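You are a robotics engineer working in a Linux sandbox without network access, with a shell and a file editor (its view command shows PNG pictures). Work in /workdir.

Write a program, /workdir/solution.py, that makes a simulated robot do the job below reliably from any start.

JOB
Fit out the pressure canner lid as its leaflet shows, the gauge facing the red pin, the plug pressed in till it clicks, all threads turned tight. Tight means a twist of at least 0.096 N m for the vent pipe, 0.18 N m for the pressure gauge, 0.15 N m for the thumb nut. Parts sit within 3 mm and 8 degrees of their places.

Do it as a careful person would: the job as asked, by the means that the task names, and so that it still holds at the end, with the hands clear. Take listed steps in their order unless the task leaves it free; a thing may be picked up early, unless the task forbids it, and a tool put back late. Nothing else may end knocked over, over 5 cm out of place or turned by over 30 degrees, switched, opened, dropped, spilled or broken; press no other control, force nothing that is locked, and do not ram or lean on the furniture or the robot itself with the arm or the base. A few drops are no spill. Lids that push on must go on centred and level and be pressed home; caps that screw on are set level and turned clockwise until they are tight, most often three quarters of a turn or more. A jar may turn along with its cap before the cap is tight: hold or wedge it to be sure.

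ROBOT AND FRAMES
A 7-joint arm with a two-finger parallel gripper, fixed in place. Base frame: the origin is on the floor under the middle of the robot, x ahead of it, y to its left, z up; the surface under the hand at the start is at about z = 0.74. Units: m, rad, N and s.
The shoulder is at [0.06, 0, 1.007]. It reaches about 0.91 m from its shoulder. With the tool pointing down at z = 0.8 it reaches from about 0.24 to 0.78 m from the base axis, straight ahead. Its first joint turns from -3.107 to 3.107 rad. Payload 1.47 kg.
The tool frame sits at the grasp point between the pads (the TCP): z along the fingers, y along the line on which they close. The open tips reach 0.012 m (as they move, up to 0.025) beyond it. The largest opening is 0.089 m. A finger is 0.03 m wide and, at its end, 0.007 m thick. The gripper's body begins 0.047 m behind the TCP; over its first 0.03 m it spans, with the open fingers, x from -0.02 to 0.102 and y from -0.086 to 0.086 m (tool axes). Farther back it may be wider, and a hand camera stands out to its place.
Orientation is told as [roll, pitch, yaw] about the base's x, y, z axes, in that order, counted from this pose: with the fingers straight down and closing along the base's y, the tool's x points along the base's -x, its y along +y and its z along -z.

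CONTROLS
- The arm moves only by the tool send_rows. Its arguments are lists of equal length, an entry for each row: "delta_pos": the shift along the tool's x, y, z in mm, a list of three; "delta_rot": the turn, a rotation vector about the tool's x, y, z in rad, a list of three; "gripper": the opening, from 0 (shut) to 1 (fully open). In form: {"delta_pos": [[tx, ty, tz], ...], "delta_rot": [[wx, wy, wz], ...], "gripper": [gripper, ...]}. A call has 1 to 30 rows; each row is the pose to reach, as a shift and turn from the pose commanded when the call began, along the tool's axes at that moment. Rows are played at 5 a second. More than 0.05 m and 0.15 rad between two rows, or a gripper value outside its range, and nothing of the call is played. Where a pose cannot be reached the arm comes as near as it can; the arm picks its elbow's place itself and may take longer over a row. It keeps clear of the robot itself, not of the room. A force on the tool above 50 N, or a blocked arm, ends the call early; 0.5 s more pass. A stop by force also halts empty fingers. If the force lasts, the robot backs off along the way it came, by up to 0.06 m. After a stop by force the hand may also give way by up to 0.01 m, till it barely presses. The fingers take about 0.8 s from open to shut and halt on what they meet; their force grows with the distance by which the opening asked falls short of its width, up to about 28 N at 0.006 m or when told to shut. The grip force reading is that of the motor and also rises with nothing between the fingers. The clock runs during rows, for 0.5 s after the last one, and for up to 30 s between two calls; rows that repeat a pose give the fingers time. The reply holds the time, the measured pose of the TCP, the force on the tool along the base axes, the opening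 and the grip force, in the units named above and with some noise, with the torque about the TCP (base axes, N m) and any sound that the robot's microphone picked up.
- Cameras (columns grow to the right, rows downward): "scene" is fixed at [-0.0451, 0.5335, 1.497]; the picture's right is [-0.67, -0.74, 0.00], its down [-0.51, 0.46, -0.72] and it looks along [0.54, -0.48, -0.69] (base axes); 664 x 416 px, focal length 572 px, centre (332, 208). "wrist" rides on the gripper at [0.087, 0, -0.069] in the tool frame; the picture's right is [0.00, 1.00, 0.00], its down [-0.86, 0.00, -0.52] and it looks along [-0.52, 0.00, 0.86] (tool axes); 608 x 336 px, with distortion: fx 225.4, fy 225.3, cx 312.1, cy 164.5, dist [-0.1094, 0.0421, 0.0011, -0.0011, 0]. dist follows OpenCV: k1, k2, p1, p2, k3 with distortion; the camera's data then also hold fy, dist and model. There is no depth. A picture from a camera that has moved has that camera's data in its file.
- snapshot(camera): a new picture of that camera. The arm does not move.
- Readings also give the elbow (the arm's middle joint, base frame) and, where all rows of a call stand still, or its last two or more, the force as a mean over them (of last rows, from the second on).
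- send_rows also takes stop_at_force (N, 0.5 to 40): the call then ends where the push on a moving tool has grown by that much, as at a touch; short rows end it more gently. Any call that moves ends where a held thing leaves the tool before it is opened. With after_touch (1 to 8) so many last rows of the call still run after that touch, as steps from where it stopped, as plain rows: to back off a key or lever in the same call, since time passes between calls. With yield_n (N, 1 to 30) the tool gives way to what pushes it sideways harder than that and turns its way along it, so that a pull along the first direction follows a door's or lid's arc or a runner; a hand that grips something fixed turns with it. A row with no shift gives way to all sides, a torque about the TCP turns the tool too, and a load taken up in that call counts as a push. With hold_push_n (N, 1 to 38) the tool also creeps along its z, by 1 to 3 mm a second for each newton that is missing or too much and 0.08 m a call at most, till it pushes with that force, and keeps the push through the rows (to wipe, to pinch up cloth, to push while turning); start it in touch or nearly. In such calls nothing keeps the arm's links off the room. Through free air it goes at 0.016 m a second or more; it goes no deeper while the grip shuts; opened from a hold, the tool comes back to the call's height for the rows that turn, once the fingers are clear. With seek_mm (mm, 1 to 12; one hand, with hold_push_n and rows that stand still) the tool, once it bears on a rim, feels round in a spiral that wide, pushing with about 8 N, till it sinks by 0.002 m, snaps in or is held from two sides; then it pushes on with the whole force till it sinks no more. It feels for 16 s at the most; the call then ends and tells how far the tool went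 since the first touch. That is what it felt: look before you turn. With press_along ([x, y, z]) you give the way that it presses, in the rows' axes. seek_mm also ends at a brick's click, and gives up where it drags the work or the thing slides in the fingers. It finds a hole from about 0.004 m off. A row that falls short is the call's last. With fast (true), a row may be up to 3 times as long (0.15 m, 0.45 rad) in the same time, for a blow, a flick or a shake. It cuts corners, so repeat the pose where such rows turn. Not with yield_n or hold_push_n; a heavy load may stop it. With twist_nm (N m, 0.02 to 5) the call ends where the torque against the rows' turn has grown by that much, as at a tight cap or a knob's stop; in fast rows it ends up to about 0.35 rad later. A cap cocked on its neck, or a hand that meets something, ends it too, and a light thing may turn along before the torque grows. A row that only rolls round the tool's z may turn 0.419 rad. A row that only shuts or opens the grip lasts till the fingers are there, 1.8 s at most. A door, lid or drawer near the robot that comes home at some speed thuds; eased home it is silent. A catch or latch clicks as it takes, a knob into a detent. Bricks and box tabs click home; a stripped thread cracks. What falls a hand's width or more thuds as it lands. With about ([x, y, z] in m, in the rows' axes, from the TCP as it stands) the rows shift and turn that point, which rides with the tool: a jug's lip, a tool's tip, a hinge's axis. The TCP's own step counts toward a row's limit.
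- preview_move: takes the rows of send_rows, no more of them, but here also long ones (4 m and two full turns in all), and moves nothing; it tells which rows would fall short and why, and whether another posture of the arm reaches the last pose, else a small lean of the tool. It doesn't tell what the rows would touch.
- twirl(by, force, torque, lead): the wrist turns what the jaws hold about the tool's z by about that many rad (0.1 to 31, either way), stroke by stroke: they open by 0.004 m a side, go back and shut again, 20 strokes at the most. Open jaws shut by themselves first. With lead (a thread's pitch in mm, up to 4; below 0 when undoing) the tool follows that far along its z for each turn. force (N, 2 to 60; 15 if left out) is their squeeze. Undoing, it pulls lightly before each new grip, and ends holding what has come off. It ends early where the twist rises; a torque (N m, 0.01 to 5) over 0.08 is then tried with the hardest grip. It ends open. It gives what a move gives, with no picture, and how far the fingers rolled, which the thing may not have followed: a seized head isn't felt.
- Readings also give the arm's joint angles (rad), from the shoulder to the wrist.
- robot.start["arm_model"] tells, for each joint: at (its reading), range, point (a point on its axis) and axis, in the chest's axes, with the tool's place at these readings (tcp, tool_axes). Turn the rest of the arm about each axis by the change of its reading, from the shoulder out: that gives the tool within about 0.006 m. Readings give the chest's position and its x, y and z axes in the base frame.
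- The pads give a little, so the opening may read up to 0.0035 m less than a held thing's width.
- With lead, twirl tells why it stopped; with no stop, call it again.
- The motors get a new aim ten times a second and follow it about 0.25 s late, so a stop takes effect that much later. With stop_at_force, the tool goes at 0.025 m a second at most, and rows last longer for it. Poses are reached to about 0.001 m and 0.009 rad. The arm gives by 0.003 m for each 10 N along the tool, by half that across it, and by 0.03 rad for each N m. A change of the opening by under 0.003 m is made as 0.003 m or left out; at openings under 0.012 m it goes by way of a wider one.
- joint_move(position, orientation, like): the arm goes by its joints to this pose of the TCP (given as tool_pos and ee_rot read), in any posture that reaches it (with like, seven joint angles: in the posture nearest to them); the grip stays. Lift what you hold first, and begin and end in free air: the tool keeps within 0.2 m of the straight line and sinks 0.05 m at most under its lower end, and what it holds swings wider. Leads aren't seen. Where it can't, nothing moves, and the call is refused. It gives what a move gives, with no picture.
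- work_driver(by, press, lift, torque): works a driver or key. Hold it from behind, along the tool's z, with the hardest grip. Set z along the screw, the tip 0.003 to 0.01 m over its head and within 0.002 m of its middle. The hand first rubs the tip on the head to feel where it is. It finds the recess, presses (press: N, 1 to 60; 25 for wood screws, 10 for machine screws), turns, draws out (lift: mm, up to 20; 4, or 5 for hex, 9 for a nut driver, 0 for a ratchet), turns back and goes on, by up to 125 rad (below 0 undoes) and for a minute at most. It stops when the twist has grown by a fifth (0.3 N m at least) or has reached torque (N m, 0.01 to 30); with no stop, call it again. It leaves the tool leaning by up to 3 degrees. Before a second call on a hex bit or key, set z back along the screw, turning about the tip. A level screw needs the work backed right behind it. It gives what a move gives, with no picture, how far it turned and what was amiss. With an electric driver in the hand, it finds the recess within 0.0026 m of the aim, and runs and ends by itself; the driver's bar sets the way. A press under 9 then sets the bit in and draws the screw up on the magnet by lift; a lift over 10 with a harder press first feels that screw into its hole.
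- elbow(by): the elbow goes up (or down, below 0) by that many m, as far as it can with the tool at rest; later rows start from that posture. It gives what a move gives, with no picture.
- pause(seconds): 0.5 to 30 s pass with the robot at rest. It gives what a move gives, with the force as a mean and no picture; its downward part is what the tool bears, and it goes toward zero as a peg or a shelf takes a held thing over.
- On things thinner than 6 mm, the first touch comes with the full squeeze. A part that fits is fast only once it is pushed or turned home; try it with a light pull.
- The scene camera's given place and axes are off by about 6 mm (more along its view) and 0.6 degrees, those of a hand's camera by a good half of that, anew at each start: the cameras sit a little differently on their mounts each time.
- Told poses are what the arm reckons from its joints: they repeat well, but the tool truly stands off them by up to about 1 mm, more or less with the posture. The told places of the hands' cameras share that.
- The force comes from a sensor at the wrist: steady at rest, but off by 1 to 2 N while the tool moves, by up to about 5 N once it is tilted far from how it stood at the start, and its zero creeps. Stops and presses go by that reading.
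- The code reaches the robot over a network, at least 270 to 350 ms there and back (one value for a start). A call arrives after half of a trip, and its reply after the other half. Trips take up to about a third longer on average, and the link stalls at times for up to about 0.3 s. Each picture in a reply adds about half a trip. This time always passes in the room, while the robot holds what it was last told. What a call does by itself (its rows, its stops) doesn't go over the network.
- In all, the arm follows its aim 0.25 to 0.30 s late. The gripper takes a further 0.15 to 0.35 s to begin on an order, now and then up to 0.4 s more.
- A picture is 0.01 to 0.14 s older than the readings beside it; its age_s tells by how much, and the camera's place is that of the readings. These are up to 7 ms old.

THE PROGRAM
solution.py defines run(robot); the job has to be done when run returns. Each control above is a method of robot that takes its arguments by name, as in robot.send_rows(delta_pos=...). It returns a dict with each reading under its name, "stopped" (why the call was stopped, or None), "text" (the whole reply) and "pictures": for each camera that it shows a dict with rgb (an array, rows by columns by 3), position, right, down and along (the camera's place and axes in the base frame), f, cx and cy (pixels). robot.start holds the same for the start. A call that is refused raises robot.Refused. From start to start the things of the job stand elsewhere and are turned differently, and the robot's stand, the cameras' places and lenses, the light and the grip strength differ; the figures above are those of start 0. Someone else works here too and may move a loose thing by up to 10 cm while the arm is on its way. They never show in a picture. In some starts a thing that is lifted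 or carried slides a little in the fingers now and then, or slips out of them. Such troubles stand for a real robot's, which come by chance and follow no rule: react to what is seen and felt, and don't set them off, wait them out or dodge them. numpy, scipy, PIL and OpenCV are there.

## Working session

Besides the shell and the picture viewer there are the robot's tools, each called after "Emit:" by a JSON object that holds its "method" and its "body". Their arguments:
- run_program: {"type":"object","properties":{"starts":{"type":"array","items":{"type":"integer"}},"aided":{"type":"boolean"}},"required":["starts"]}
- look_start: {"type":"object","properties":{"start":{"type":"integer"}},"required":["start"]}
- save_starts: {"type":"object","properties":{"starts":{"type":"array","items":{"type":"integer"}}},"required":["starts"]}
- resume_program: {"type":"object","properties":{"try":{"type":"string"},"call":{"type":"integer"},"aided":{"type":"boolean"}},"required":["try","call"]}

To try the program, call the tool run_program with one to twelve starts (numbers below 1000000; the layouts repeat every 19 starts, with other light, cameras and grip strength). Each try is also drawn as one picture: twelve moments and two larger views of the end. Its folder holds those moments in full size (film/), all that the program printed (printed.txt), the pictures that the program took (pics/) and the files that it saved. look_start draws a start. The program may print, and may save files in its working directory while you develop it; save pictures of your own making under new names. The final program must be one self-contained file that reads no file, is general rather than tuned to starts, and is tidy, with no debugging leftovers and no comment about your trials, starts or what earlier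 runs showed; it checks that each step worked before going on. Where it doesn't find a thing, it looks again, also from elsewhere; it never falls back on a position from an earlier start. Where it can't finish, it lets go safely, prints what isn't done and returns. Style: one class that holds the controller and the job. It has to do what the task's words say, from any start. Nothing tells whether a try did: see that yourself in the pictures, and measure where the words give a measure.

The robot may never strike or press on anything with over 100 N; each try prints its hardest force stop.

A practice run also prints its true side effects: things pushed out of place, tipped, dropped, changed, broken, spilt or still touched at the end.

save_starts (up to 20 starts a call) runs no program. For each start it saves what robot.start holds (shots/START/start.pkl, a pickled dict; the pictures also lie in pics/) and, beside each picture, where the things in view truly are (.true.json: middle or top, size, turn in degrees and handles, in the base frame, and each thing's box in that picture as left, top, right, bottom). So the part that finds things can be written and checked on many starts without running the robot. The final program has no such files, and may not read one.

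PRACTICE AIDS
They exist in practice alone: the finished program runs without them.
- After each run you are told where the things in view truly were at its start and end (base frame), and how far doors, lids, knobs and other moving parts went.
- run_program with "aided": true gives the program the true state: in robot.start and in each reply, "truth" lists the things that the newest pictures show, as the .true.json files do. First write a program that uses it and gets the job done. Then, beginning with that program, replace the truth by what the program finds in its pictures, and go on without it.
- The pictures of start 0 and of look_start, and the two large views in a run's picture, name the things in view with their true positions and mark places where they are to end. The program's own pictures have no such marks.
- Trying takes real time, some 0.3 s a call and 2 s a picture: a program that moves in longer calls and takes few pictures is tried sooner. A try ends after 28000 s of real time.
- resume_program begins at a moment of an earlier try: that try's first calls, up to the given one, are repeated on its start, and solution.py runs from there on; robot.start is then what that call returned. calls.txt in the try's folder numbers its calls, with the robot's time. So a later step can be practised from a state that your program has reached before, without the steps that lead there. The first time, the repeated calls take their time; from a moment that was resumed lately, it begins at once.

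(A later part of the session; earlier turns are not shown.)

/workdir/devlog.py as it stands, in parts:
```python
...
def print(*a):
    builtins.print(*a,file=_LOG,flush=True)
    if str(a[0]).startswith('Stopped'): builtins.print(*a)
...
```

```bash
cd /workdir && cp tmp/final_054.py solution.py; cut -c1-190 runs/055_start177/log.txt; awk '{d=$2-p; p=$2; printf "%s %s %.1f; ", $1, substr($4,1,2), d}' runs/054_start177/calls.txt | fold -w 4000 | sed -n 1,3p
```

```text
[36 t=56 p12] survey 59s mount -0.1 1.0 -6.6 clutter 7560
[46 t=86 p15] search handle 0.06 3 match 0.29 at 111.7 285.5 16.3 tilt 0 err 0.1 -0.1 0.3 0deg
[46 t=86 p15] plan handle 0>0 0.4s cost 0.32 way (1, 0) at 0.0 0.0 -6.0 pick 0 c0.16 place 0 c0.03 q 0.1 0.1 -0.0 2.4 -0.0 0.6 0.1
[55 t=108 p16] picked handle width 76.0 match 0.46
[58 t=112 p17] hold handle shift 0.3 0.0 0.4 at 0.1 -0.3 102.1 tilt 0 err -0.7 0.2 0.1 0deg
[66 t=133 p17]    lowered: part at -0.1 0.2 34.8 F -0.1 0.3 0.5 aim 5: 0.35
[75 t=147 p19]    on seat handle 2 match 0.30 off 0.9 h 0.4 True True at 0.5 -0.7 50.4 tilt 0 err -0.4 -0.2 0.6 0deg
[75 t=147 p19] inspect handle 2 0.4 at 0.5 -0.7 50.4 tilt 0 err -0.4 -0.2 0.6 0deg
[75 t=147 p19] DONE handle at 0.5 -0.7 50.4 tilt 0 err -0.4 -0.2 0.6 0deg yaw 0.2 
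[85 t=168 p22] search nut 0.06 3 match 0.40 at -148.9 285.3 6.7 tilt 0 err 0.2 -0.2 0.3 0deg
[85 t=168 p22] plan nut 0>0 0.4s cost 1.84 way (0, 0) at 0.0 -0.0 -3.0 pick 0 c0.16 place 0 c0.25 q 0.1 0.1 -0.0 2.4 -0.0 0.7 -1.4
[93 t=186 p23] picked nut width 23.7 match 0.59
[96 t=190 p24] hold nut shift 0.0 0.1 0.0 at -0.3 -0.9 92.4 tilt 0 err -0.2 -0.4 0.5 0deg
[99 t=197 p24]    lowered: part at -0.1 0.1 71.9 F 0.1 0.3 0.3 aim 1: 0.27
[100 t=198 p24]    lowered: part at -0.1 0.1 71.9 F 0.1 0.4 0.7 
[102 t=202 p24]    engages True 1 F 0.8 0.5 -2.5
   [111] t=245 twirl z 98.2 w 36.0 F 0.1 -0.3 0.5 M [0.04, 0.0, 0.0] |  |  7.994
   [113] t=277 twirl z 96.9 w 36.0 F 0.2 0.1 0.5 M [-0.03, 0.02, 0.0] |  |  7.994
   [115] t=317 twirl z 94.8 w 36.0 F 0.1 0.0 0.5 M [0.0, 0.02, 0.0] |  |  7.994
   [117] t=349 twirl z 93.7 w 36.0 F -0.1 0.2 0.7 M [-0.04, -0.03, 0.0] |  |  7.994
   [119] t=376 twirl z 94.0 w 35.6 F -0.2 -0.1 0.6 M [0.0, -0.04, -0.01] | the twist at the wrist rose to the torque asked for |  2.583
   [121] t=390 twirl z 93.8 w 35.6 F 0.1 0.1 0.6 M [-0.03, 0.02, -0.01] | the twist at the wrist rose to the torque asked for |  0.017
[129 t=403 p27]    on seat nut 2 match 0.40 off 0.2 h 0.8 True True at 0.1 -0.1 73.4 tilt 0 err -0.1 -0.1 1.1 0deg
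[129 t=403 p27] inspect nut 2 0.8 at 0.1 -0.1 73.4 tilt 0 err -0.1 -0.1 1.1 0deg
[129 t=403 p27] DONE nut at 0.1 -0.1 73.4 tilt 0 err -0.1 -0.1 1.1 0deg yaw 85.2 
[140 t=424 p30] search plug 0.06 3 match 0.66 at 119.2 -188.7 9.6 tilt 0 err 0.0 -0.7 0.0 0deg
[140 t=424 p30] plan plug 0>0 0.8s cost 2.46 way (0, 0) at 0.0 0.0 -3.0 pick 0 c0.00 place 0 c1.56 q 0.3 0.1 -0.0 2.5 -0.0 0.6 2.7
[149 t=448 p31] picked plug width 19.2 match 0.75
[153 t=454 p32] hold plug shift -0.0 -0.0 -0.0 at -38.3 64.9 68.8 tilt 1 err -0.5 -0.1 -0.4 1deg
[157 t=463 p32]    lowered: part at -37.9 65.8 38.6 F -0.4 0.2 1.3 aim 1: 0.16
   [158] t=466 send_rows z 74.2 w 20.0 F -3.5 -0.3 11.2 M [-0.09, -0.02, -0.01] |  |  
   [159] t=468 send_rows z 74.0 w 20.0 F -4.3 -0.7 16.9 M [-0.06, 0.05, 0.0] |  |  
   [160] t=471 send_rows z 72.9 w 20.0 F -7.6 -2.1 24.0 M [-0.04, 0.13, 0.01] |  | snap 
   [161] t=474 send_rows z 72.9 w 20.0 F 3.0 1.2 0.5 M [0.01, -0.19, 0.03] |  |  
[170 t=488 p34]    lid 2 match 0.60 -1.2 -0.9 0.1 0.43
[170 t=488 p34]    on seat plug 2 match 0.60 off 0.2 h 0.2 True True at -38.0 66.0 46.7 tilt 0 err 0.1 0.0 -0.4 0deg
[170 t=488 p34] inspect plug 2 0.2 at -38.0 66.0 46.7 tilt 0 err 0.1 0.0 -0.4 0deg
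[170 t=488 p34] DONE plug at -38.0 66.0 46.7 tilt 0 err 0.1 0.0 -0.4 0deg yaw -134.6 
[179 t=504 p37] search pin 0.06 3 match 0.65 at -171.6 -97.7 11.0 tilt 0 err -0.1 -0.7 0.0 0deg
[179 t=504 p37] plan pin 0>0 0.5s cost 0.64 way (0, -10) at 0.0 0.0 -6.0 pick -10 c0.02 place -10 c0.29 q 0.2 -0.0 -0.0 2.6 -0.2 0.7 -0.9
[187 t=524 p38] picked pin width 14.8 match 0.69
[190 t=527 p39] hold pin shift -0.0 0.0 -0.0 at -69.3 -0.4 71.1 tilt 1 err -0.7 0.4 0.1 0deg
[197 t=543 p39]    lowered: part at -69.7 0.5 44.1 F -0.5 0.4 1.4 aim 5: 0.45
[204 t=558 p39]    lowered: part at -69.5 -0.0 44.9 F -0.2 0.1 1.3 aim 4: 0.13
[209 t=566 p39]    lowered: part at -70.7 0.3 37.8 F 1.0 0.5 1.3 aim 1: 0.14
[218 t=580 p41]    on seat pin 2 match 0.65 off 0.5 h 0.2 True True at -70.5 -0.3 46.2 tilt 0 err 0.4 -0.6 0.3 0deg
[218 t=580 p41] inspect pin 2 0.2 at -70.5 -0.3 46.2 tilt 0 err 0.4 -0.6 0.3 0deg
[218 t=580 p41] DONE pin at -70.5 -0.3 46.2 tilt 0 err 0.4 -0.6 0.3 0deg yaw 74.7 
[227 t=596 p44] search vent pipe 0.06 3 match 0.39 at 2.6 -140.8 10.6 tilt 90 err 0.4 -0.5 0.8 0deg
[227 t=596 p44] plan vent pipe 90>90 0.4s cost 3.73 way (2, 90) at -12.0 0.0 -4.5 pick 45 c1.34 place -0 c0.42 q 0.6 -0.1 0.0 2.8 -0.0 0.4 -2.7
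[227 t=596 p44] plan vent pipe 90>90 0.3s cost 3.73 way (2, 90) at -12.0 0.0 -4.5 pick 45 c1.34 place -0 c0.42 q 0.6 -0.1 0.0 2.8 -0.0 0.4 -2.7
[227 t=596 p44] plan vent pipe 90>90 1.2s cost 5.85 way (1, -100) at 12.0 0.0 -2.0 pick -10 c1.85 place -10 c0.00 q 0.6 0.7 0.0 1.5 -0.2 1.0 -1.0
[227 t=596 p44] plan vent pipe 90>90 0.6s cost 7.09 way (2, -40) at -8.0 0.0 -1.0 pick -10 c1.88 place 50 c2.02 q -0.2 0.4 -0.0 2.3 2.3 0.5 -2.7
[227 t=596 p44] plan vent pipe 90>0 1.0s cost 2.89 way (1, 70) at -4.0 0.0 -1.0 pick -20 c0.32 place 70 c0.22 q -0.5 0.6 0.0 1.9 0.7 1.7 -2.7
[236 t=619 p45] picked vent pipe width 9.9 match 0.47
[241 t=630 p45]    lowered: part at -152.1 141.2 12.7 F -0.3 0.3 1.1 
[253 t=649 p48] search vent pipe 0.06 3 match 0.44 at -150.1 120.3 10.6 tilt 90 err -0.2 0.2 0.8 0deg
[253 t=649 p48] plan vent pipe 90>0 1.1s cost 2.88 way (1, 70) at -4.0 0.0 -1.0 pick -20 c0.31 place 70 c0.22 q -0.5 0.6 0.0 1.9 0.7 1.7 -2.7
[261 t=668 p49] picked vent pipe width 6.9 match 0.55
   [263] REFUSED joint_move it found no way there; nothing moved
[267 t=678 p50] hold vent pipe shift -0.0 0.0 -0.0 at -37.3 -66.0 81.4 tilt 0 err 0.1 -1.0 0.7 0deg
[271 t=687 p50]    lowered: part at -38.3 -66.4 44.3 F 0.0 0.1 1.5 aim 2: 0.17
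[272 t=688 p50]    lowered: part at -38.2 -66.4 44.3 F 0.0 0.2 1.5 
[274 t=692 p50]    engages True 1 F -0.1 0.0 -3.3
   [284] t=739 twirl z 76.6 w 32.3 F -0.1 0.1 0.9 M [-0.03, -0.01, 0.0] |  |  7.994
   [286] t=772 twirl z 75.5 w 32.3 F 0.3 0.2 1.0 M [-0.06, 0.04, 0.0] |  |  7.994
   [288] t=810 twirl z 74.8 w 32.3 F 0.0 0.2 1.1 M [-0.04, 0.0, 0.01] |  |  7.994
   [290] t=828 twirl z 74.2 w 32.1 F 0.2 0.3 0.9 M [-0.08, 0.03, 0.0] | the twist at the wrist rose to the torque asked for |  0.942
   [292] t=842 twirl z 74.1 w 29.3 F 0.3 0.2 1.2 M [-0.06, 0.04, 0.01] | the twist at the wrist rose to the torque asked for |  0.017
[300 t=854 p53]    on seat vent pipe 2 match 0.37 off 0.5 h -0.8 True True at -38.0 -66.3 60.1 tilt 0 err 0.1 -1.0 -0.8 0deg
[300 t=854 p53] inspect vent pipe 2 -0.8 at -38.0 -66.3 60.1 tilt 0 err 0.1 -1.0 -0.8 0deg
[300 t=854 p53] DONE vent pipe at -38.0 -66.3 60.1 tilt 0 err 0.1 -1.0 -0.8 0deg yaw 107.8 
[309 t=870 p56] search regulator 0.06 3 match 0.45 at -10.2 201.2 20.1 tilt 0 err -0.4 -0.2 0.1 0deg
[309 t=870 p56] plan regulator 0>0 0.6s cost 0.35 way (0, 0) at 0.0 0.0 -6.0 pick 0 c0.00 place 0 c0.29 q -0.0 -0.1 0.0 2.5 -0.0 0.7 -0.5
   [317] t=890 send_rows z 76.3 w 0.0 F 0.0 0.4 1.1 M [-0.08, -0.01, 0.01] | stopped in row 4: the held thing left the tool; the commande |  
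Trying again: the regulator slipped out of the fingers.
[329 t=908 p60] search regulator 0.16 3 match 0.40 at -9.8 200.6 20.0 tilt 0 err -0.0 0.2 0.0 0deg
[338 t=925 p63] search regulator 0.06 3 match 0.47 at -9.6 200.6 20.4 tilt 0 err 0.2 0.2 0.4 0deg
[338 t=925 p63] plan regulator 0>0 0.5s cost 0.35 way (0, 0) at 0.0 0.0 -6.0 pick 0 c0.00 place 0 c0.29 q -0.0 -0.1 0.0 2.5 -0.0 0.7 0.5
[346 t=943 p64] picked regulator width 17.6 match 0.60
[350 t=950 p65] hold regulator shift 0.1 0.1 0.1 at -39.4 -66.8 115.9 tilt 0 err -0.2 0.5 -0.2 0deg
[356 t=965 p65]    lowered: part at -38.1 -66.0 60.8 F 0.0 0.1 1.6 aim 3: 0.07
[365 t=978 p67]    on seat regulator 2 match 0.45 off 0.3 h 0.3 True True at -38.1 -65.5 80.3 tilt 0 err 0.0 -0.2 0.1 0deg
[365 t=978 p67] inspect regulator 2 0.3 at -38.1 -65.5 80.3 tilt 0 err 0.0 -0.2 0.1 0deg
[365 t=978 p67] DONE regulator at -38.1 -65.5 80.3 tilt 0 err 0.0 -0.2 0.1 0deg yaw -31.2 
[374 t=994 p70] search first ring 0.06 3 match 0.64 at 52.0 192.6 4.8 tilt 0 err 0.0 -0.3 0.1 0deg
[374 t=994 p70] plan first ring 0>0 0.5s cost 2.51 way (0, 0) at 0.0 -0.0 -2.0 pick 0 c0.00 place 0 c1.02 q -0.0 -0.0 0.0 2.5 -0.0 0.7 1.3
[382 t=1012 p71] picked first ring width 37.7 match 0.68
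[385 t=1017 p72] hold first ring shift -0.0 0.0 0.0 at -38.7 -67.3 119.0 tilt 0 err -0.5 -0.9 0.8 1deg
[389 t=1028 p72]    lowered: part at -37.8 -65.9 66.4 F 0.1 -0.3 1.4 aim 1: 0.24
[391 t=1032 p72] DONE first ring  yaw -74.7 
[403 t=1054 p75] search second ring 0.06 3 match 0.45 at 38.4 211.9 4.7 tilt 0 err 0.1 -0.0 0.0 0deg
[412 t=1068 p78] search second ring 0.06 3 match 0.57 at 38.5 211.8 4.7 tilt 0 err 0.3 -0.1 0.0 0deg
[412 t=1068 p78] plan second ring 0>0 0.5s cost 2.50 way (0, 0) at 0.0 -0.0 -2.0 pick 0 c0.00 place 0 c1.00 q -0.0 -0.1 0.0 2.5 -0.0 0.7 -0.3
[420 t=1086 p79] picked second ring width 37.7 match 0.71
[423 t=1089 p80] hold second ring shift 0.0 0.1 0.0 at -38.0 -65.3 118.2 tilt 0 err -0.1 0.4 0.0 0deg
[426 t=1096 p80]    lowered: part at -38.2 -65.9 97.3 F 0.3 0.1 0.8 aim 1: 0.16
[430 t=1102 p80]    lowered: part at -37.7 -65.8 97.6 F 0.6 0.2 0.5 aim 1: 0.21
[438 t=1120 p80]    lowered: part at -38.7 -66.2 75.4 F 0.2 0.0 1.6 aim 4: 0.12
[440 t=1124 p80] DONE second ring  yaw 14.6 
[451 t=1141 p83] search washer 0.06 3 match 0.75 at -109.1 213.7 17.6 tilt 0 err -0.1 -0.7 1.4 0deg
[451 t=1141 p83] plan washer 0>0 0.3s cost 2.40 way (0, 0) at 0.0 -0.0 -3.0 pick 0 c0.26 place 0 c1.87 q 0.1 0.3 -0.0 2.1 -0.0 0.7 0.1
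[459 t=1159 p84] picked washer width 23.9 match 0.76
[462 t=1162 p85] hold washer shift 0.0 -0.0 0.0 at 66.2 0.7 70.2 tilt 1 err 0.1 -0.1 1.0 0deg
[470 t=1181 p85]    lowered: part at 66.6 -0.5 47.8 F 0.2 -0.3 1.6 aim 5: 0.79
[472 t=1185 p85] DONE washer  yaw -0.0 
[482 t=1203 p88] search gauge 0.06 3 match 0.39 at -174.8 -172.3 20.4 tilt 108 err 0.4 -0.3 0.2 0deg
[482 t=1203 p88] plan gauge 108>90 0.4s cost 1.87 way (7, -30) at 4.0 0.0 -3.0 pick -12 c0.01 place -30 c0.00 q -0.5 0.1 -0.0 2.7 0.6 0.8 0.5
[482 t=1203 p88] plan gauge 108>90 0.3s cost 1.58 way (7, -30) at 0.0 0.0 -4.5 pick -12 c0.07 place -30 c0.00 q -0.5 0.1 -0.0 2.6 0.6 0.9 0.5
[482 t=1203 p88] plan gauge 90>0 0.6s cost 3.29 way (2, 140) at 12.0 0.0 -3.0 pick -40 c0.36 place 50 c0.05 q 0.2 0.6 0.0 1.9 0.9 1.2 -2.5
[490 t=1224 p89] picked gauge width 51.9 match 0.43
[494 t=1234 p89]    lowered: part at -145.2 -154.1 10.1 F 0.6 -0.2 1.3 
[506 t=1253 p92] search gauge 0.06 3 match 0.50 at -150.5 -118.7 11.3 tilt 90 err 0.0 -0.3 1.1 0deg
[506 t=1253 p92] plan gauge 90>0 0.5s cost 3.33 way (2, 140) at 12.0 0.0 -3.0 pick -40 c0.40 place 50 c0.05 q 0.2 0.6 0.0 1.9 0.9 1.2 -2.5
[515 t=1275 p93] picked gauge width 51.9 match 0.18
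[520 t=1287 p93]    lowered: part at 14.9 194.8 2.6 F 0.7 -0.4 1.7 
[533 t=1309 p96] search gauge 0.06 3 match 0.29 at 16.8 197.5 34.7 tilt 0 err 0.1 0.0 0.0 0deg
   print 0.0436
[539 t=1325 p98] plan gauge 0>0 0.2s cost 0.17 way (1, 0) at 0.0 0.0 -6.0 pick 0 c0.00 place 0 c0.00 q 0.1 0.2 -0.0 2.1 -0.0 0.8 -1.5
Trying again: the gauge seems to have moved.
[555 t=1354 p102] search gauge 0.06 3 match 0.29 at 16.9 197.5 34.7 tilt 0 err 0.2 0.1 0.0 0deg
   print 0.0453
[561 t=1370 p104] plan gauge 0>0 0.2s cost 0.17 way (1, 0) at 0.0 0.0 -6.0 pick 0 c0.00 place 0 c0.00 q 0.1 0.2 -0.0 2.1 -0.0 0.8 -1.5
[569 t=1386 p105] picked gauge width 20.0 match 0.16
[573 t=1392 p106] hold gauge shift -0.0 0.1 -0.0 at 66.3 0.6 103.5 tilt 0 err 0.2 0.9 0.3 1deg
[573 t=1392 p106]    lid 1 match 0.52 -0.2 0.6 0.0 -0.77
[578 t=1403 p106]    lowered: part at 65.6 0.3 54.6 F 0.7 0.2 0.5 aim 3: 0.25
[579 t=1405 p106]    lowered: part at 66.4 0.5 53.7 F 1.0 0.2 1.3 
[583 t=1413 p106]    engages False 3 F 1.2 0.3 0.5
[591 t=1429 p106]    lowered: part at 68.5 -0.2 55.3 F 1.1 0.0 1.8 aim 5: 0.08
[592 t=1431 p106]    lowered: part at 68.3 -0.2 55.3 F 1.1 0.1 1.4 
[596 t=1438 p106]    engages False 3 F 0.9 -0.3 0.6
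[604 t=1455 p106]    lowered: part at 64.2 -0.3 54.1 F 1.9 0.2 -1.1 aim 5: 0.64
[605 t=1457 p106]    lowered: part at 64.3 -0.3 54.1 F 0.8 0.0 1.2 
[607 t=1461 p106]    engages True 1 F 2.3 -0.3 -4.1
[613 t=1470 p107]    lid 1 match 0.52 -2.0 -0.8 0.0 -0.25
[615 t=1476 p107]    lowered short by 0.9
   [654] t=1644 send_rows z 111.2 w 20.0 F -1.4 0.0 1.2 M [-0.17, 0.24, -0.09] | stopped in row 26: the torque grew by the amount asked; the  |  
[658 t=1649 p107] draw_tight True 4 steps 3.2 deg M 0.27
[660 t=1654 p107] wound (25.132741228718345, 0.27) True yaw 179.7
   print 0.0332
[680 t=1688 p112]    lowered short by 4.0
[681 t=1690 p112] probe gauge -0.0
[681 t=1690 p112] DONE gauge at 66.0 -0.0 83.4 tilt 0 err -0.3 -0.1 0.6 0deg yaw 179.4 true yaw -180
1 jo 3.9; 2 se 1.3; 3 sn 0.3; 4 jo 2.3; 5 se 1.3; 6 sn 0.3; 7 jo 3.7; 8 se 1.3; 9 sn 0.3; 10 jo 6.1; 11 se 1.3; 12 sn 0.3; 13 jo 3.2; 14 se 1.3; 15 sn 0.3; 16 jo 1.8; 17 se 1.3; 18 sn 0.3; 19 jo 1.8; 20 se 1.3; 21 sn 0.3; 22 jo 1.9; 23 se 1.3; 24 sn 0.3; 25 jo 2.1; 26 se 1.3; 27 sn 0.3; 28 jo 2.0; 29 se 1.3; 30 sn 0.4; 31 jo 1.6; 32 se 1.4; 33 sn 0.3; 34 jo 4.6; 35 se 1.3; 36 sn 0.3; 37 se 14.2; 38 jo 2.2; 39 se 3.3; 40 sn 0.3; 41 jo 3.8; 42 se 1.3; 43 sn 0.3; 44 jo 3.7; 45 se 1.5; 46 sn 0.3; 47 se 4.4; 48 se 1.3; 49 jo 4.9; 50 se 1.5; 51 sn 0.4; 52 se 3.3; 53 se 2.1; 54 se 2.1; 55 se 1.7; 56 jo 2.4; 57 se 1.2; 58 sn 0.4; 59 se 1.6; 60 se 2.5; 61 se 1.9; 62 se 1.1; 63 se 1.1; 64 se 2.5; 65 se 2.5; 66 se 2.5; 67 se 2.5; 68 se 1.9; 69 se 1.1; 70 se 1.1; 71 se 2.5; 72 se 2.4; 73 se 2.5; 74 se 2.5; 75 se 5.1; 76 se 2.5; 77 se 1.9; 78 se 1.6; 79 jo 1.2; 80 se 1.3; 81 se 1.9; 82 sn 0.3; 83 jo 3.8; 84 se 1.3; 85 sn 0.3; 86 jo 5.1; 87 se 1.3; 88 sn 0.3; 89 se 1.5; 90 jo 3.5; 91 se 1.5; 92 sn 0.3; 93 jo 6.3; 94 se 1.2; 95 sn 0.4; 96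 se 3.8; 97 jo 2.8; 98 se 1.3; 99 sn 0.4; 100 se 3.3; 101 se 1.9; 102 se 2.1; 103 se 1.7; 104 jo 2.8; 105 se 2.1; 106 sn 0.3; 107 se 1.6; 108 se 2.5; 109 se 2.5; 110 se 2.5; 111 se 1.6; 112 se 1.8; 113 se 2.3; 114 se 1.7; 115 se 1.7; 116 se 1.7; 117 se 1.1; 118 se 1.1; 119 se 2.5; 120 se 2.5; 121 se 2.5; 122 se 2.5; 123 se 2.5; 124 se 1.4; 125 se 1.8; 126 se 2.3; 127 se 1.7; 128 se 1.6; 129 se 1.7; 130 se 1.5; 131 jo 1.5; 132 se 1.3; 133 sn 0.4; 134 se 2.8; 135 se 1.9; 136 tw 30.8; 137 se 1.8; 138 tw 31.1; 139 se 1.8; 140 tw 38.2; 141 se 1.3; 142 tw 30.1; 143 se 1.3; 144 tw 26.5; 145 se 1.3; 146 tw 12.1; 147 se 1.9; 148 jo 1.9; 149 se 1.3; 150 se 2.3; 151 sn 0.3; 152 jo 3.8; 153 se 1.3; 154 sn 0.3; 155 jo 2.5; 156 se 1.3; 157 sn 0.3; 158 se 2.1; 159 jo 5.2; 160 se 1.9; 161 sn 0.3; 162 se 2.3; 163 jo 2.9; 164 se 1.6; 165 sn 0.4; 166 se 4.4; 167 jo 3.8; 168 se 1.3; 169 sn 0.3; 170 se 3.3; 171 se 2.1; 172 se 2.1; 173 se 1.7; 174 se 1.8; 175 jo 1.7; 176 se 1.5; 177 sn 0.3; 178 se 1.7; 179 se 2.5; 180 se 2.5; 181 se 2.4; 182 se 2.5; 183 se 2.3; 184 se 1.9; 185 se 2.7; 186 se 2.7; 187 se 2.7; 188 se 2.7; 189 se 1.9; 190 se 1.7; 191 jo 1.4; 192 se 1.3; 193 se 2.3; 194 sn 0.3; 195 jo 3.8; 196 se 1.3; 197 sn 0.3; 198 jo 2.6; 199 se 1.3; 200 sn 0.3; 201 jo 2.6; 202 se 1.3; 203 sn 0.3; 204 jo 5.1; 205 se 1.3; 206 sn 0.4; 207 se 4.2; 208 jo 4.6; 209 se 1.3; 210 sn 0.3; 211 se 3.4; 212 se 1.9; 213 se 1.9; 214 se 1.6; 215 jo 2.3; 216 se 2.1; 217 sn 0.4; 218 se 1.6; 219 se 2.5; 220 se 2.5; 221 se 2.5; 222 se 2.5; 223 se 2.5; 224 se 2.5; 225 se 1.5; 226 se 2.0; 227 se 1.6; 228 jo 1.4; 229 se 1.3; 230 se 2.3; 231 sn 0.3; 232 jo 3.8; 233 se 1.3; 234 sn 0.3; 235 jo 2.8; 236 se 1.5; 237 sn 0.3; 238 jo 3.8; 239 se 1.4; 240 sn 0.4; 241 jo 3.7; 242 se 1.3; 243 sn 0.4; 244 se 8.7; 245 se 1.4; 246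 jo 2.0; 247 se 1.3; 248 sn 0.4; 249 se 3.3; 250 se 1.9; 251 se 1.9; 252 se 1.7; 253 se 1.5; 254 jo 2.4; 255 se 1.9; 256 se 3.9; 257 se 1.8; 258 se 1.9; 259 se 1.9; 260 jo 1.2; 261 se 1.3; 262 se 2.5; 263 sn 0.3; 264 jo 3.8; 265 se 1.3; 266 sn 0.3; 267 jo 3.8; 268 se 1.3; 269 sn 0.3; 270 se 5.6; 271 jo 1.9; 272 se 1.3; 273 sn 0.3; 274 se 3.4; 275 se 2.1; 276 se 1.8; 277 se 1.7; 278 se 2.0; 279 jo 3.7; 280 jo 3.4; 281 se 1.3; 282 sn 0.3; 283 se 1.7; 284 se 2.5; 285 se 2.4; 286 se 2.5; 287 se 2.2; 288 se 1.6; 289 se 2.3; 290 se 1.7; 291 se 2.3; 292 se 1.7; 293 se 1.9; 294 se 1.3; 295 jo 2.3; 296 se 1.4; 297 sn 0.4; 298 se 4.2; 299 se 2.1; 300 tw 29.5; 301 se 1.9; 302 tw 30.1; 303 se 1.9; 304 tw 37.5; 305 se 2.1; 306 tw 14.9; 307 se 1.8; 308 tw 12.3; 309 se 1.9; 310 jo 1.6; 311 se 1.3; 312 se 2.3; 313 sn 0.3; 314 jo 3.8; 315 se 1.3; 316 sn 0.3; 317 jo 3.5; 318 se 2.1; 319 sn 0.4; 320 jo 3.7; 321 se 1.3; 322 sn 0.4; 323 jo 6.2; 324 se 1.3; 325 sn 0.3; 326 se 5.3; 327 jo 2.9; 328 se 1.3; 329 sn 0.3; 330 se 3.4; 331 se 1.9; 332 se 1.9; 333 se 1.7; 334 se 1.5; 335 jo 2.6; 336 se 2.1; 337 sn 0.3; 338 se 1.7; 339 se 2.5; 340 se 2.5; 341 se 2.5; 342 
se 3.7; 343 se 2.2; 344 se 1.9; 345 se 1.7; 346 jo 1.7; 347 se 1.3; 348 se 2.5; 349 sn 0.3; 350 jo 3.8; 351 se 1.3; 352 sn 0.4; 353 jo 3.1; 354 se 1.2; 355 sn 0.4; 356 jo 3.8; 357 se 1.2; 358 sn 0.4; 359 jo 3.8; 360 se 1.2; 361 sn 0.4; 362 se 3.2; 363 jo 2.9; 364 se 1.3; 365 sn 0.3; 366 se 3.4; 367 se 2.1; 368 se 1.9; 369 se 1.6; 370 se 1.4; 371 jo 1.7; 372 se 1.3; 373 sn 0.3; 374 se 1.7; 375 se 2.5; 376 se 4.6; 377 se 2.1; 378 se 1.9; 379 se 1.7; 380 se 1.3; 381 jo 2.7; 382 se 2.9; 383 se 2.3; 384 sn 0.4; 385 se 1.4; 386 jo 4.0; 387 se 1.5; 388 sn 0.4; 389 jo 3.1; 390 se 1.3; 391 sn 0.4; 392 se 3.3; 393 jo 2.3; 394 se 1.2; 395 sn 0.4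; 396 se 3.3; 397 se 1.9; 398 se 2.5; 399 se 1.6; 400 jo 2.8; 401 se 2.1; 402 sn 0.3; 403 se 1.6; 404 se 2.6; 405 se 2.5; 406 se 2.5; 407 se 2.5; 408 se 3.9; 409 se 1.9; 410 se 1.9; 411 se 1.7; 412 jo 2.7; 413 se 2.1; 414 se 2.1; 415 sn 0.3; 416 jo 3.8; 417 se 1.2; 418 sn 0.4; 419 jo 3.2; 420 se 1.3; 421 sn 0.3; 422 se 3.3; 423 jo 3.5; 424 se 1.3; 425 sn 0.3; 426 se 3.4; 427 se 1.8; 428 se 2.0; 429 se 1.7; 430 jo 2.5; 431 se 2.1; 432 sn 0.4; 433 se 1.6; 434 se 2.5; 435 se 2.3; 436 se 1.8; 437 se 1.9; 438 se 1.7; 439 jo 3.0; 440 se 1.5; 441 se 2.4; 442 sn 0.3; 443 jo 5.0; 444 se 1.3; 445 sn 0.4; 446 jo 3.2; 447 se 1.3; 448 sn 0.3; 449 se 10.3; 450 jo 1.2; 451 se 1.3; 452 sn 0.3; 453 se 3.4; 454 se 1.9; 455 se 2.4; 456 se 1.7; 457 jo 1.6; 458 se 1.3; 459 se 3.9; 460 se 2.4; 461 se 1.8; 462 se 1.7; 463 jo 2.1; 464 se 1.4; 465 se 2.1; 466 sn 0.3; 467 jo 4.5; 468 se 1.3; 469 sn 0.3; 470 jo 2.8; 471 se 1.3; 472 sn 0.3; 473 se 9.2; 474 se 1.3; 475 jo 2.0; 476 se 1.5; 477 sn 0.4; 478 se 3.3; 479 se 2.1; 480 se 2.1; 481 se 1.7; 482 se 1.6; 483 jo 3.4; 484 se 1.6; 485 se 3.8; 486 se 1.7; 487 se 1.9; 488 se 1.7; 489 se 1.8; 490 jo 1.8; 491 se 1.7; 492 se 2.1; 493 sn 0.4; 494 jo 3.8; 495 se 1.3; 496 sn 0.3; 497 jo 3.9; 498 se 1.3; 499 sn 0.3; 500 jo 10.1; 501 se 1.3; 502 sn 0.3; 503 jo 4.0; 504 se 1.3; 505 sn 0.3; 506 se 3.0; 507 jo 2.3; 508 se 1.3; 509 sn 0.3; 510 se 3.4; 511 se 1.9; 512 se 1.8; 513 se 1.8; 514 se 1.8; 515 jo 2.9; 516 se 1.5; 517 sn 0.3; 518 se 1.7; 519 se 2.4; 520 se 2.0; 521 se 1.7; 522 se 2.3; 523 se 1.7; 524 se 2.4; 525 se 1.7; 526 se 2.1; 527 jo 1.1; 528 se 1.3; 529 sn 0.3; 530 se 4.3; 531 se 1.9; 532 se 2.4; 533 se 6.3; 534 se 6.3; 535 se 6.3; 536 se 2.9; 537 se 2.3; 538 se 2.3; 539 se 2.5; 540 se 6.3; 541 se 6.3; 542 se 6.3; 543 se 2.9; 544 se 2.3; 545 se 2.3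; 546 se 2.3; 547 se 6.3; 548 se 6.3; 549 se 6.2; 550 se 2.6; 551 se 2.2; 552 se 2.3; 553 se 2.3; 554 se 6.3; 555 se 6.3; 556 se 6.3; 557 se 3.1; 558 se 2.3; 559 se 2.3; 560 se 2.3; 561 se 7.1; 562 se 6.3; 563 se 6.3; 564 se 3.7; 565 se 2.3; 566 se 2.3; 567 se 2.5; 568 se 6.3; 569 se 6.2; 570 se 6.2; 571 se 1.1; 572 se 1.1; 573 se 1.1; 574 se 1.1; 575 se 2.3; 576 se 2.1; 577 jo 1.4; 578 se 1.2; 579 se 2.3; 580 sn 0.4; 581 jo 3.6; 582 se 1.3; 583 sn 0.4; 584 jo 3.6; 585 se 1.3; 586 sn 0.3; 587 jo 4.1; 588 se 1.2; 589 sn 0.4; 590 se 2.8; 591 jo 2.8; 592 se 1.3; 593 sn 0.3; 594 se 2.9; 595 se 1.7; 596 se 1.5; 597 se 2.3; 
```

```bash
cd /workdir; cat > solution.py <<'EOF'
def run(robot):
    print(robot.start["text"])
EOF
python3 - <<'EOF'
from PIL import Image
import glob
names=['395','402','452','466','477','493']
ims=[]
for n in names:
    f=glob.glob(f'/workdir/runs/054_start177/pics/{n}_wrist.png') or glob.glob(f'/workdir/runs/054_start177/pics/{int(n)+1:03d}_wrist.png')
    print(n,f); ims.append(Image.open(f[0]))
W=Image.new('RGB',(608*2,336*3))
for i,im in enumerate(ims): W.paste(im,(608*(i%2),336*(i//2)))
W.save('/workdir/tmp/m.png')
EOF
```

```text
395 []Traceback (most recent call last):
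  File "<stdin>", line 7, in <module>
IndexError: list index out of range
```

View /workdir/tmp/m.png

```text
The path /workdir/tmp/m.png does not exist. Please provide a valid path.
```

Emit:
{"method": "resume_program", "body": {"try": "054_start177", "call": 455}}

```text
start 177: the program ran to its end; ended at 1168 s after 0 calls; force stops 1, the hardest at 50 N; side effects: cl gauge is still touched; picture: runs/056_start177/film.png
truly, at the start (base frame, m): lid handle middle [0.597, 0.345, 0.756], turned -10.0 degrees; lock pin middle [0.313, -0.039, 0.751], turned -79.0 degrees; regulator weight middle [0.472, 0.261, 0.76], turned 3.0 degrees; weight ring middle [0.534, 0.253, 0.744], turned -172.0 degrees; weight ring middle [0.486, 0.333, 0.744], turned -85.0 degrees; gauge washer middle [0.373, 0.273, 0.756], turned -62.0 degrees; thumb nut middle [0.336, 0.345, 0.746], turned 48.0 degrees; safety plug middle [0.604, -0.128, 0.749], turned -32.0 degrees; vent pipe middle [0.487, -0.081, 0.75], turned -103.0 degrees; pressure gauge middle [0.311, -0.115, 0.76], turned -133.0 degrees; pressure canner lid middle [0.485, 0.06, 0.776], turned -90.0 degrees; fittings board middle [0.449, -0.131, 0.753], turned -83.0 degrees; canner lid leaflet middle [0.724, 0.06, 0.883], turned -90.0 degrees
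truly, at the end (base frame, m): lid handle middle [0.484, 0.06, 0.79], turned -90.0 degrees; lock pin middle [0.415, 0.059, 0.786], turned -49.0 degrees; regulator weight middle [0.447, -0.005, 0.82], turned -54.0 degrees; weight ring middle [0.447, -0.004, 0.811], turned 127.0 degrees; weight ring middle [0.446, -0.005, 0.82], turned -83.0 degrees; gauge washer middle [0.55, 0.061, 0.787], turned -107.0 degrees; thumb nut middle [0.484, 0.061, 0.812], turned -136.0 degrees; safety plug middle [0.446, 0.126, 0.787], turned -1.0 degrees; pressure gauge middle [0.311, -0.115, 0.76], turned -133.0 degrees; fittings board middle [0.449, -0.131, 0.753], turned -83.0 degrees; pressure canner lid middle [0.484, 0.061, 0.776], turned -89.0 degrees; washer rest middle [0.373, 0.273, 0.747], turned -62.0 degrees; canner lid leaflet middle [0.724, 0.06, 0.883], turned -90.0 degrees
time: 1168.2
tool_pos: [0.305, -0.1105, 0.778]
ee_rot: [-0.047, -0.215, 2.402]
wrist_force: [0.2, -0.5, 1.2]
mean force: [0.21, -0.33, 1.19]
moment: [-0.02, -0.02, 0.01]
grip_width: 0.0519
gripper_force: 27.7
joint angles: [-0.461, -0.119, -0.021, 2.789, 0.157, 0.674, 0.131]
elbow: [0.0748, -0.0091, 1.304]
joints allow a turn about the tool's z of: [2.967, -3.142]
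chest position: [-0.0, 0.0, 1.0071]
chest axes: [[1.0, 0.0, 0.0], [0.0, 1.0, 0.0], [0.0, 0.0, 1.0]]
stops so far: 1, the hardest at 50 N
```

Emit:
{"method": "resume_program", "body": {"try": "054_start177", "call": 190}}

```text
start 177: the program ran to its end; ended at 528 s after 0 calls; force stops 1, the hardest at 50 N; side effects: none; picture: runs/057_start177/film.png
truly, at the start (base frame, m): lid handle middle [0.597, 0.345, 0.756], turned -10.0 degrees; lock pin middle [0.313, -0.039, 0.751], turned -79.0 degrees; regulator weight middle [0.472, 0.261, 0.76], turned 3.0 degrees; weight ring middle [0.534, 0.253, 0.744], turned -172.0 degrees; weight ring middle [0.486, 0.333, 0.744], turned -85.0 degrees; gauge washer middle [0.373, 0.273, 0.756], turned -62.0 degrees; thumb nut middle [0.336, 0.345, 0.746], turned 48.0 degrees; safety plug middle [0.604, -0.128, 0.749], turned -32.0 degrees; vent pipe middle [0.487, -0.081, 0.75], turned -103.0 degrees; pressure gauge middle [0.311, -0.115, 0.76], turned -133.0 degrees; pressure canner lid middle [0.485, 0.06, 0.776], turned -90.0 degrees; fittings board middle [0.449, -0.131, 0.753], turned -83.0 degrees; canner lid leaflet middle [0.724, 0.06, 0.883], turned -90.0 degrees
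truly, at the end (base frame, m): lid handle middle [0.483, 0.06, 0.79], turned -90.0 degrees; lock pin middle [0.313, -0.039, 0.751], turned -79.0 degrees; regulator weight middle [0.472, 0.261, 0.76], turned 3.0 degrees; weight ring middle [0.534, 0.253, 0.744], turned -172.0 degrees; weight ring middle [0.486, 0.333, 0.744], turned -85.0 degrees; gauge washer middle [0.373, 0.273, 0.756], turned -62.0 degrees; thumb nut middle [0.484, 0.06, 0.812], turned -136.0 degrees; safety plug middle [0.445, 0.126, 0.787], turned -1.0 degrees; vent pipe middle [0.487, -0.081, 0.75], turned -103.0 degrees; pressure gauge middle [0.311, -0.115, 0.76], turned -133.0 degrees; pressure canner lid middle [0.484, 0.06, 0.776], turned -89.0 degrees; washer rest middle [0.373, 0.273, 0.747], turned -62.0 degrees; fittings board middle [0.449, -0.131, 0.753], turned -83.0 degrees; canner lid leaflet middle [0.724, 0.06, 0.883], turned -90.0 degrees; long rail middle [0.38, 0.39, 0.762], turned -90.0 degrees; short rail middle [0.517, 0.39, 0.762], turned -90.0 degrees
time: 527.5
tool_pos: [0.4442, 0.1259, 0.8431]
ee_rot: [0.003, 0.003, 0.791]
wrist_force: [-0.3, -0.1, 1.0]
moment: [-0.01, -0.05, 0.01]
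grip_width: 0.0265
gripper_force: 0.0
joint angles: [0.155, -0.014, 0.161, 2.45, 0.005, 0.709, 2.663]
elbow: [0.1059, 0.016, 1.301]
joints allow a turn about the tool's z of: [0.349, -5.585]
chest position: [-0.0, 0.0, 1.0071]
chest axes: [[1.0, 0.0, 0.0], [0.0, 1.0, 0.0], [0.0, 0.0, 1.0]]
stops so far: 1, the hardest at 50 N
```

Emit:
{"method": "resume_program", "body": {"try": "054_start177", "call": 187}}

```text
start 177: the program ran to its end; ended at 521 s after 0 calls; force stops 1, the hardest at 50 N; side effects: cl plug is still touched; picture: runs/058_start177/film.png
truly, at the start (base frame, m): lid handle middle [0.597, 0.345, 0.756], turned -10.0 degrees; lock pin middle [0.313, -0.039, 0.751], turned -79.0 degrees; regulator weight middle [0.472, 0.261, 0.76], turned 3.0 degrees; weight ring middle [0.534, 0.253, 0.744], turned -172.0 degrees; weight ring middle [0.486, 0.333, 0.744], turned -85.0 degrees; gauge washer middle [0.373, 0.273, 0.756], turned -62.0 degrees; thumb nut middle [0.336, 0.345, 0.746], turned 48.0 degrees; safety plug middle [0.604, -0.128, 0.749], turned -32.0 degrees; vent pipe middle [0.487, -0.081, 0.75], turned -103.0 degrees; pressure gauge middle [0.311, -0.115, 0.76], turned -133.0 degrees; pressure canner lid middle [0.485, 0.06, 0.776], turned -90.0 degrees; fittings board middle [0.449, -0.131, 0.753], turned -83.0 degrees; canner lid leaflet middle [0.724, 0.06, 0.883], turned -90.0 degrees
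truly, at the end (base frame, m): lid handle middle [0.484, 0.06, 0.79], turned -90.0 degrees; lock pin middle [0.313, -0.039, 0.751], turned -79.0 degrees; regulator weight middle [0.472, 0.261, 0.76], turned 3.0 degrees; weight ring middle [0.534, 0.253, 0.744], turned -172.0 degrees; weight ring middle [0.486, 0.333, 0.744], turned -85.0 degrees; gauge washer middle [0.373, 0.273, 0.756], turned -62.0 degrees; thumb nut middle [0.485, 0.061, 0.812], turned -136.0 degrees; safety plug middle [0.446, 0.126, 0.787], turned -1.0 degrees; pressure gauge middle [0.311, -0.115, 0.76], turned -133.0 degrees; pressure canner lid middle [0.485, 0.061, 0.776], turned -90.0 degrees; washer rest middle [0.373, 0.273, 0.747], turned -62.0 degrees; fittings board middle [0.449, -0.131, 0.753], turned -83.0 degrees; canner lid leaflet middle [0.724, 0.06, 0.883], turned -90.0 degrees; long rail middle [0.38, 0.39, 0.762], turned -90.0 degrees; short rail middle [0.517, 0.39, 0.762], turned -90.0 degrees; short rail middle [0.608, 0.39, 0.762], turned -90.0 degrees
time: 521.2
tool_pos: [0.4467, 0.127, 0.8131]
ee_rot: [0.003, 0.003, 0.789]
wrist_force: [-8.9, -2.4, 25.1]
mean force: [-8.73, -2.39, 24.8]
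moment: [-0.08, 0.16, 0.02]
grip_width: 0.02
gripper_force: 27.8
joint angles: [0.155, 0.07, 0.161, 2.461, -0.017, 0.618, 2.683]
elbow: [0.1298, 0.0189, 1.296]
joints allow a turn about the tool's z of: [0.349, -5.76]
chest position: [-0.0005, -0.0001, 1.0071]
chest axes: [[1.0, 0.0, 0.0006], [0.0, 1.0, 0.0002], [-0.0006, -0.0002, 1.0]]
heard: snap
stops so far: 1, the hardest at 50 N
```

Emit:
{"method": "resume_program", "body": {"try": "054_start177", "call": 78}}

```text
start 177: the program ran to its end; ended at 155 s after 0 calls; force stops 0; side effects: none; picture: runs/059_start177/film.png
truly, at the start (base frame, m): lid handle middle [0.597, 0.345, 0.756], turned -10.0 degrees; lock pin middle [0.313, -0.039, 0.751], turned -79.0 degrees; regulator weight middle [0.472, 0.261, 0.76], turned 3.0 degrees; weight ring middle [0.534, 0.253, 0.744], turned -172.0 degrees; weight ring middle [0.486, 0.333, 0.744], turned -85.0 degrees; gauge washer middle [0.373, 0.273, 0.756], turned -62.0 degrees; thumb nut middle [0.336, 0.345, 0.746], turned 48.0 degrees; safety plug middle [0.604, -0.128, 0.749], turned -32.0 degrees; vent pipe middle [0.487, -0.081, 0.75], turned -103.0 degrees; pressure gauge middle [0.311, -0.115, 0.76], turned -133.0 degrees; pressure canner lid middle [0.485, 0.06, 0.776], turned -90.0 degrees; fittings board middle [0.449, -0.131, 0.753], turned -83.0 degrees; canner lid leaflet middle [0.724, 0.06, 0.883], turned -90.0 degrees
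truly, at the end (base frame, m): lid handle middle [0.486, 0.06, 0.79], turned -90.0 degrees; lock pin middle [0.313, -0.039, 0.751], turned -79.0 degrees; regulator weight middle [0.472, 0.261, 0.76], turned 3.0 degrees; weight ring middle [0.534, 0.253, 0.744], turned -172.0 degrees; weight ring middle [0.486, 0.333, 0.744], turned -85.0 degrees; gauge washer middle [0.373, 0.273, 0.756], turned -62.0 degrees; thumb nut middle [0.336, 0.345, 0.746], turned 48.0 degrees; safety plug middle [0.604, -0.128, 0.749], turned -32.0 degrees; vent pipe middle [0.487, -0.081, 0.75], turned -103.0 degrees; pressure gauge middle [0.311, -0.115, 0.76], turned -133.0 degrees; pressure canner lid middle [0.485, 0.06, 0.776], turned -90.0 degrees; fittings board middle [0.449, -0.131, 0.753], turned -83.0 degrees; canner lid leaflet middle [0.724, 0.06, 0.883], turned -90.0 degrees; washer rest middle [0.373, 0.273, 0.747], turned -62.0 degrees; short rail middle [0.517, 0.39, 0.762], turned -90.0 degrees; long rail middle [0.38, 0.39, 0.762], turned -90.0 degrees
time: 154.3
tool_pos: [0.4842, 0.0599, 0.8414]
ee_rot: [-0.002, 0.005, -3.133]
wrist_force: [0.4, 0.5, 0.5]
moment: [-0.08, 0.05, -0.01]
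grip_width: 0.082
gripper_force: 0.0
joint angles: [0.171, 0.056, -0.031, 2.374, 0.005, 0.707, 0.127]
elbow: [0.1279, 0.01, 1.297]
joints allow a turn about the tool's z of: [2.967, -3.142]
chest position: [-0.0, 0.0, 1.0071]
chest axes: [[1.0, 0.0, 0.0], [0.0, 1.0, 0.0], [0.0, 0.0, 1.0]]
```

Emit:
{"method": "resume_program", "body": {"try": "054_start177", "call": 135}}

```text
start 177: the program ran to its end; ended at 263 s after 0 calls; force stops 0; side effects: none; picture: runs/060_start177/film.png
truly, at the start (base frame, m): lid handle middle [0.597, 0.345, 0.756], turned -10.0 degrees; lock pin middle [0.313, -0.039, 0.751], turned -79.0 degrees; regulator weight middle [0.472, 0.261, 0.76], turned 3.0 degrees; weight ring middle [0.534, 0.253, 0.744], turned -172.0 degrees; weight ring middle [0.486, 0.333, 0.744], turned -85.0 degrees; gauge washer middle [0.373, 0.273, 0.756], turned -62.0 degrees; thumb nut middle [0.336, 0.345, 0.746], turned 48.0 degrees; safety plug middle [0.604, -0.128, 0.749], turned -32.0 degrees; vent pipe middle [0.487, -0.081, 0.75], turned -103.0 degrees; pressure gauge middle [0.311, -0.115, 0.76], turned -133.0 degrees; pressure canner lid middle [0.485, 0.06, 0.776], turned -90.0 degrees; fittings board middle [0.449, -0.131, 0.753], turned -83.0 degrees; canner lid leaflet middle [0.724, 0.06, 0.883], turned -90.0 degrees
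truly, at the end (base frame, m): lid handle middle [0.486, 0.06, 0.79], turned -90.0 degrees; lock pin middle [0.313, -0.039, 0.751], turned -79.0 degrees; regulator weight middle [0.472, 0.261, 0.76], turned 3.0 degrees; weight ring middle [0.534, 0.253, 0.744], turned -172.0 degrees; weight ring middle [0.486, 0.333, 0.744], turned -85.0 degrees; gauge washer middle [0.373, 0.273, 0.756], turned -62.0 degrees; thumb nut middle [0.335, 0.344, 0.746], turned 50.0 degrees; safety plug middle [0.604, -0.128, 0.749], turned -32.0 degrees; vent pipe middle [0.487, -0.081, 0.75], turned -103.0 degrees; pressure gauge middle [0.311, -0.115, 0.76], turned -133.0 degrees; pressure canner lid middle [0.485, 0.06, 0.776], turned -90.0 degrees; fittings board middle [0.449, -0.131, 0.753], turned -83.0 degrees; canner lid leaflet middle [0.724, 0.06, 0.883], turned -90.0 degrees; washer rest middle [0.373, 0.273, 0.747], turned -62.0 degrees; short rail middle [0.517, 0.39, 0.762], turned -90.0 degrees; long rail middle [0.38, 0.39, 0.762], turned -90.0 degrees
time: 263.3
tool_pos: [0.4849, 0.0602, 0.8391]
ee_rot: [0.0, -0.004, -1.314]
wrist_force: [0.2, 0.1, 0.3]
moment: [-0.03, 0.02, 0.0]
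grip_width: 0.0308
gripper_force: 0.0
joint angles: [0.349, 0.066, -0.208, 2.37, 0.017, 0.705, -1.698]
elbow: [0.1299, 0.014, 1.296]
joints allow a turn about the tool's z of: [4.712, -1.222]
chest position: [-0.0, 0.0, 1.0071]
chest axes: [[1.0, 0.0, 0.0], [0.0, 1.0, 0.0], [0.0, 0.0, 1.0]]
```

Emit:
{"method": "resume_program", "body": {"try": "054_start177", "call": 146}}

```text
start 177: the program ran to its end; ended at 289 s after 0 calls; force stops 0; side effects: none; picture: runs/061_start177/film.png
truly, at the start (base frame, m): lid handle middle [0.597, 0.345, 0.756], turned -10.0 degrees; lock pin middle [0.313, -0.039, 0.751], turned -79.0 degrees; regulator weight middle [0.472, 0.261, 0.76], turned 3.0 degrees; weight ring middle [0.534, 0.253, 0.744], turned -172.0 degrees; weight ring middle [0.486, 0.333, 0.744], turned -85.0 degrees; gauge washer middle [0.373, 0.273, 0.756], turned -62.0 degrees; thumb nut middle [0.336, 0.345, 0.746], turned 48.0 degrees; safety plug middle [0.604, -0.128, 0.749], turned -32.0 degrees; vent pipe middle [0.487, -0.081, 0.75], turned -103.0 degrees; pressure gauge middle [0.311, -0.115, 0.76], turned -133.0 degrees; pressure canner lid middle [0.485, 0.06, 0.776], turned -90.0 degrees; fittings board middle [0.449, -0.131, 0.753], turned -83.0 degrees; canner lid leaflet middle [0.724, 0.06, 0.883], turned -90.0 degrees
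truly, at the end (base frame, m): lid handle middle [0.486, 0.06, 0.79], turned -90.0 degrees; lock pin middle [0.313, -0.039, 0.751], turned -79.0 degrees; regulator weight middle [0.472, 0.261, 0.76], turned 3.0 degrees; weight ring middle [0.534, 0.253, 0.744], turned -172.0 degrees; weight ring middle [0.486, 0.333, 0.744], turned -85.0 degrees; gauge washer middle [0.373, 0.273, 0.756], turned -62.0 degrees; thumb nut middle [0.335, 0.344, 0.746], turned 50.0 degrees; vent pipe middle [0.487, -0.081, 0.75], turned -103.0 degrees; pressure gauge middle [0.311, -0.115, 0.76], turned -133.0 degrees; pressure canner lid middle [0.485, 0.06, 0.776], turned -90.0 degrees; fittings board middle [0.449, -0.131, 0.753], turned -83.0 degrees; canner lid leaflet middle [0.724, 0.06, 0.883], turned -90.0 degrees; washer rest middle [0.373, 0.273, 0.747], turned -62.0 degrees; short rail middle [0.517, 0.39, 0.762], turned -90.0 degrees; long rail middle [0.38, 0.39, 0.762], turned -90.0 degrees; short rail middle [0.608, 0.39, 0.762], turned -90.0 degrees
time: 288.5
tool_pos: [0.4853, 0.06, 0.8394]
ee_rot: [0.012, -0.005, -1.307]
wrist_force: [0.2, 0.1, 0.5]
mean force: [0.11, 0.08, 0.62]
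moment: [-0.03, 0.03, 0.0]
grip_width: 0.0
gripper_force: 22.6
joint angles: [0.347, 0.061, -0.206, 2.379, 0.014, 0.689, -1.705]
elbow: [0.1288, 0.0129, 1.296]
chest position: [-0.0, 0.0, 1.0071]
chest axes: [[1.0, 0.0, 0.0], [0.0, 1.0, 0.0], [0.0, 0.0, 1.0]]
fingers rolled: 0.0
strokes: 0
stopped: the jaws are shut, and hold nothing
```

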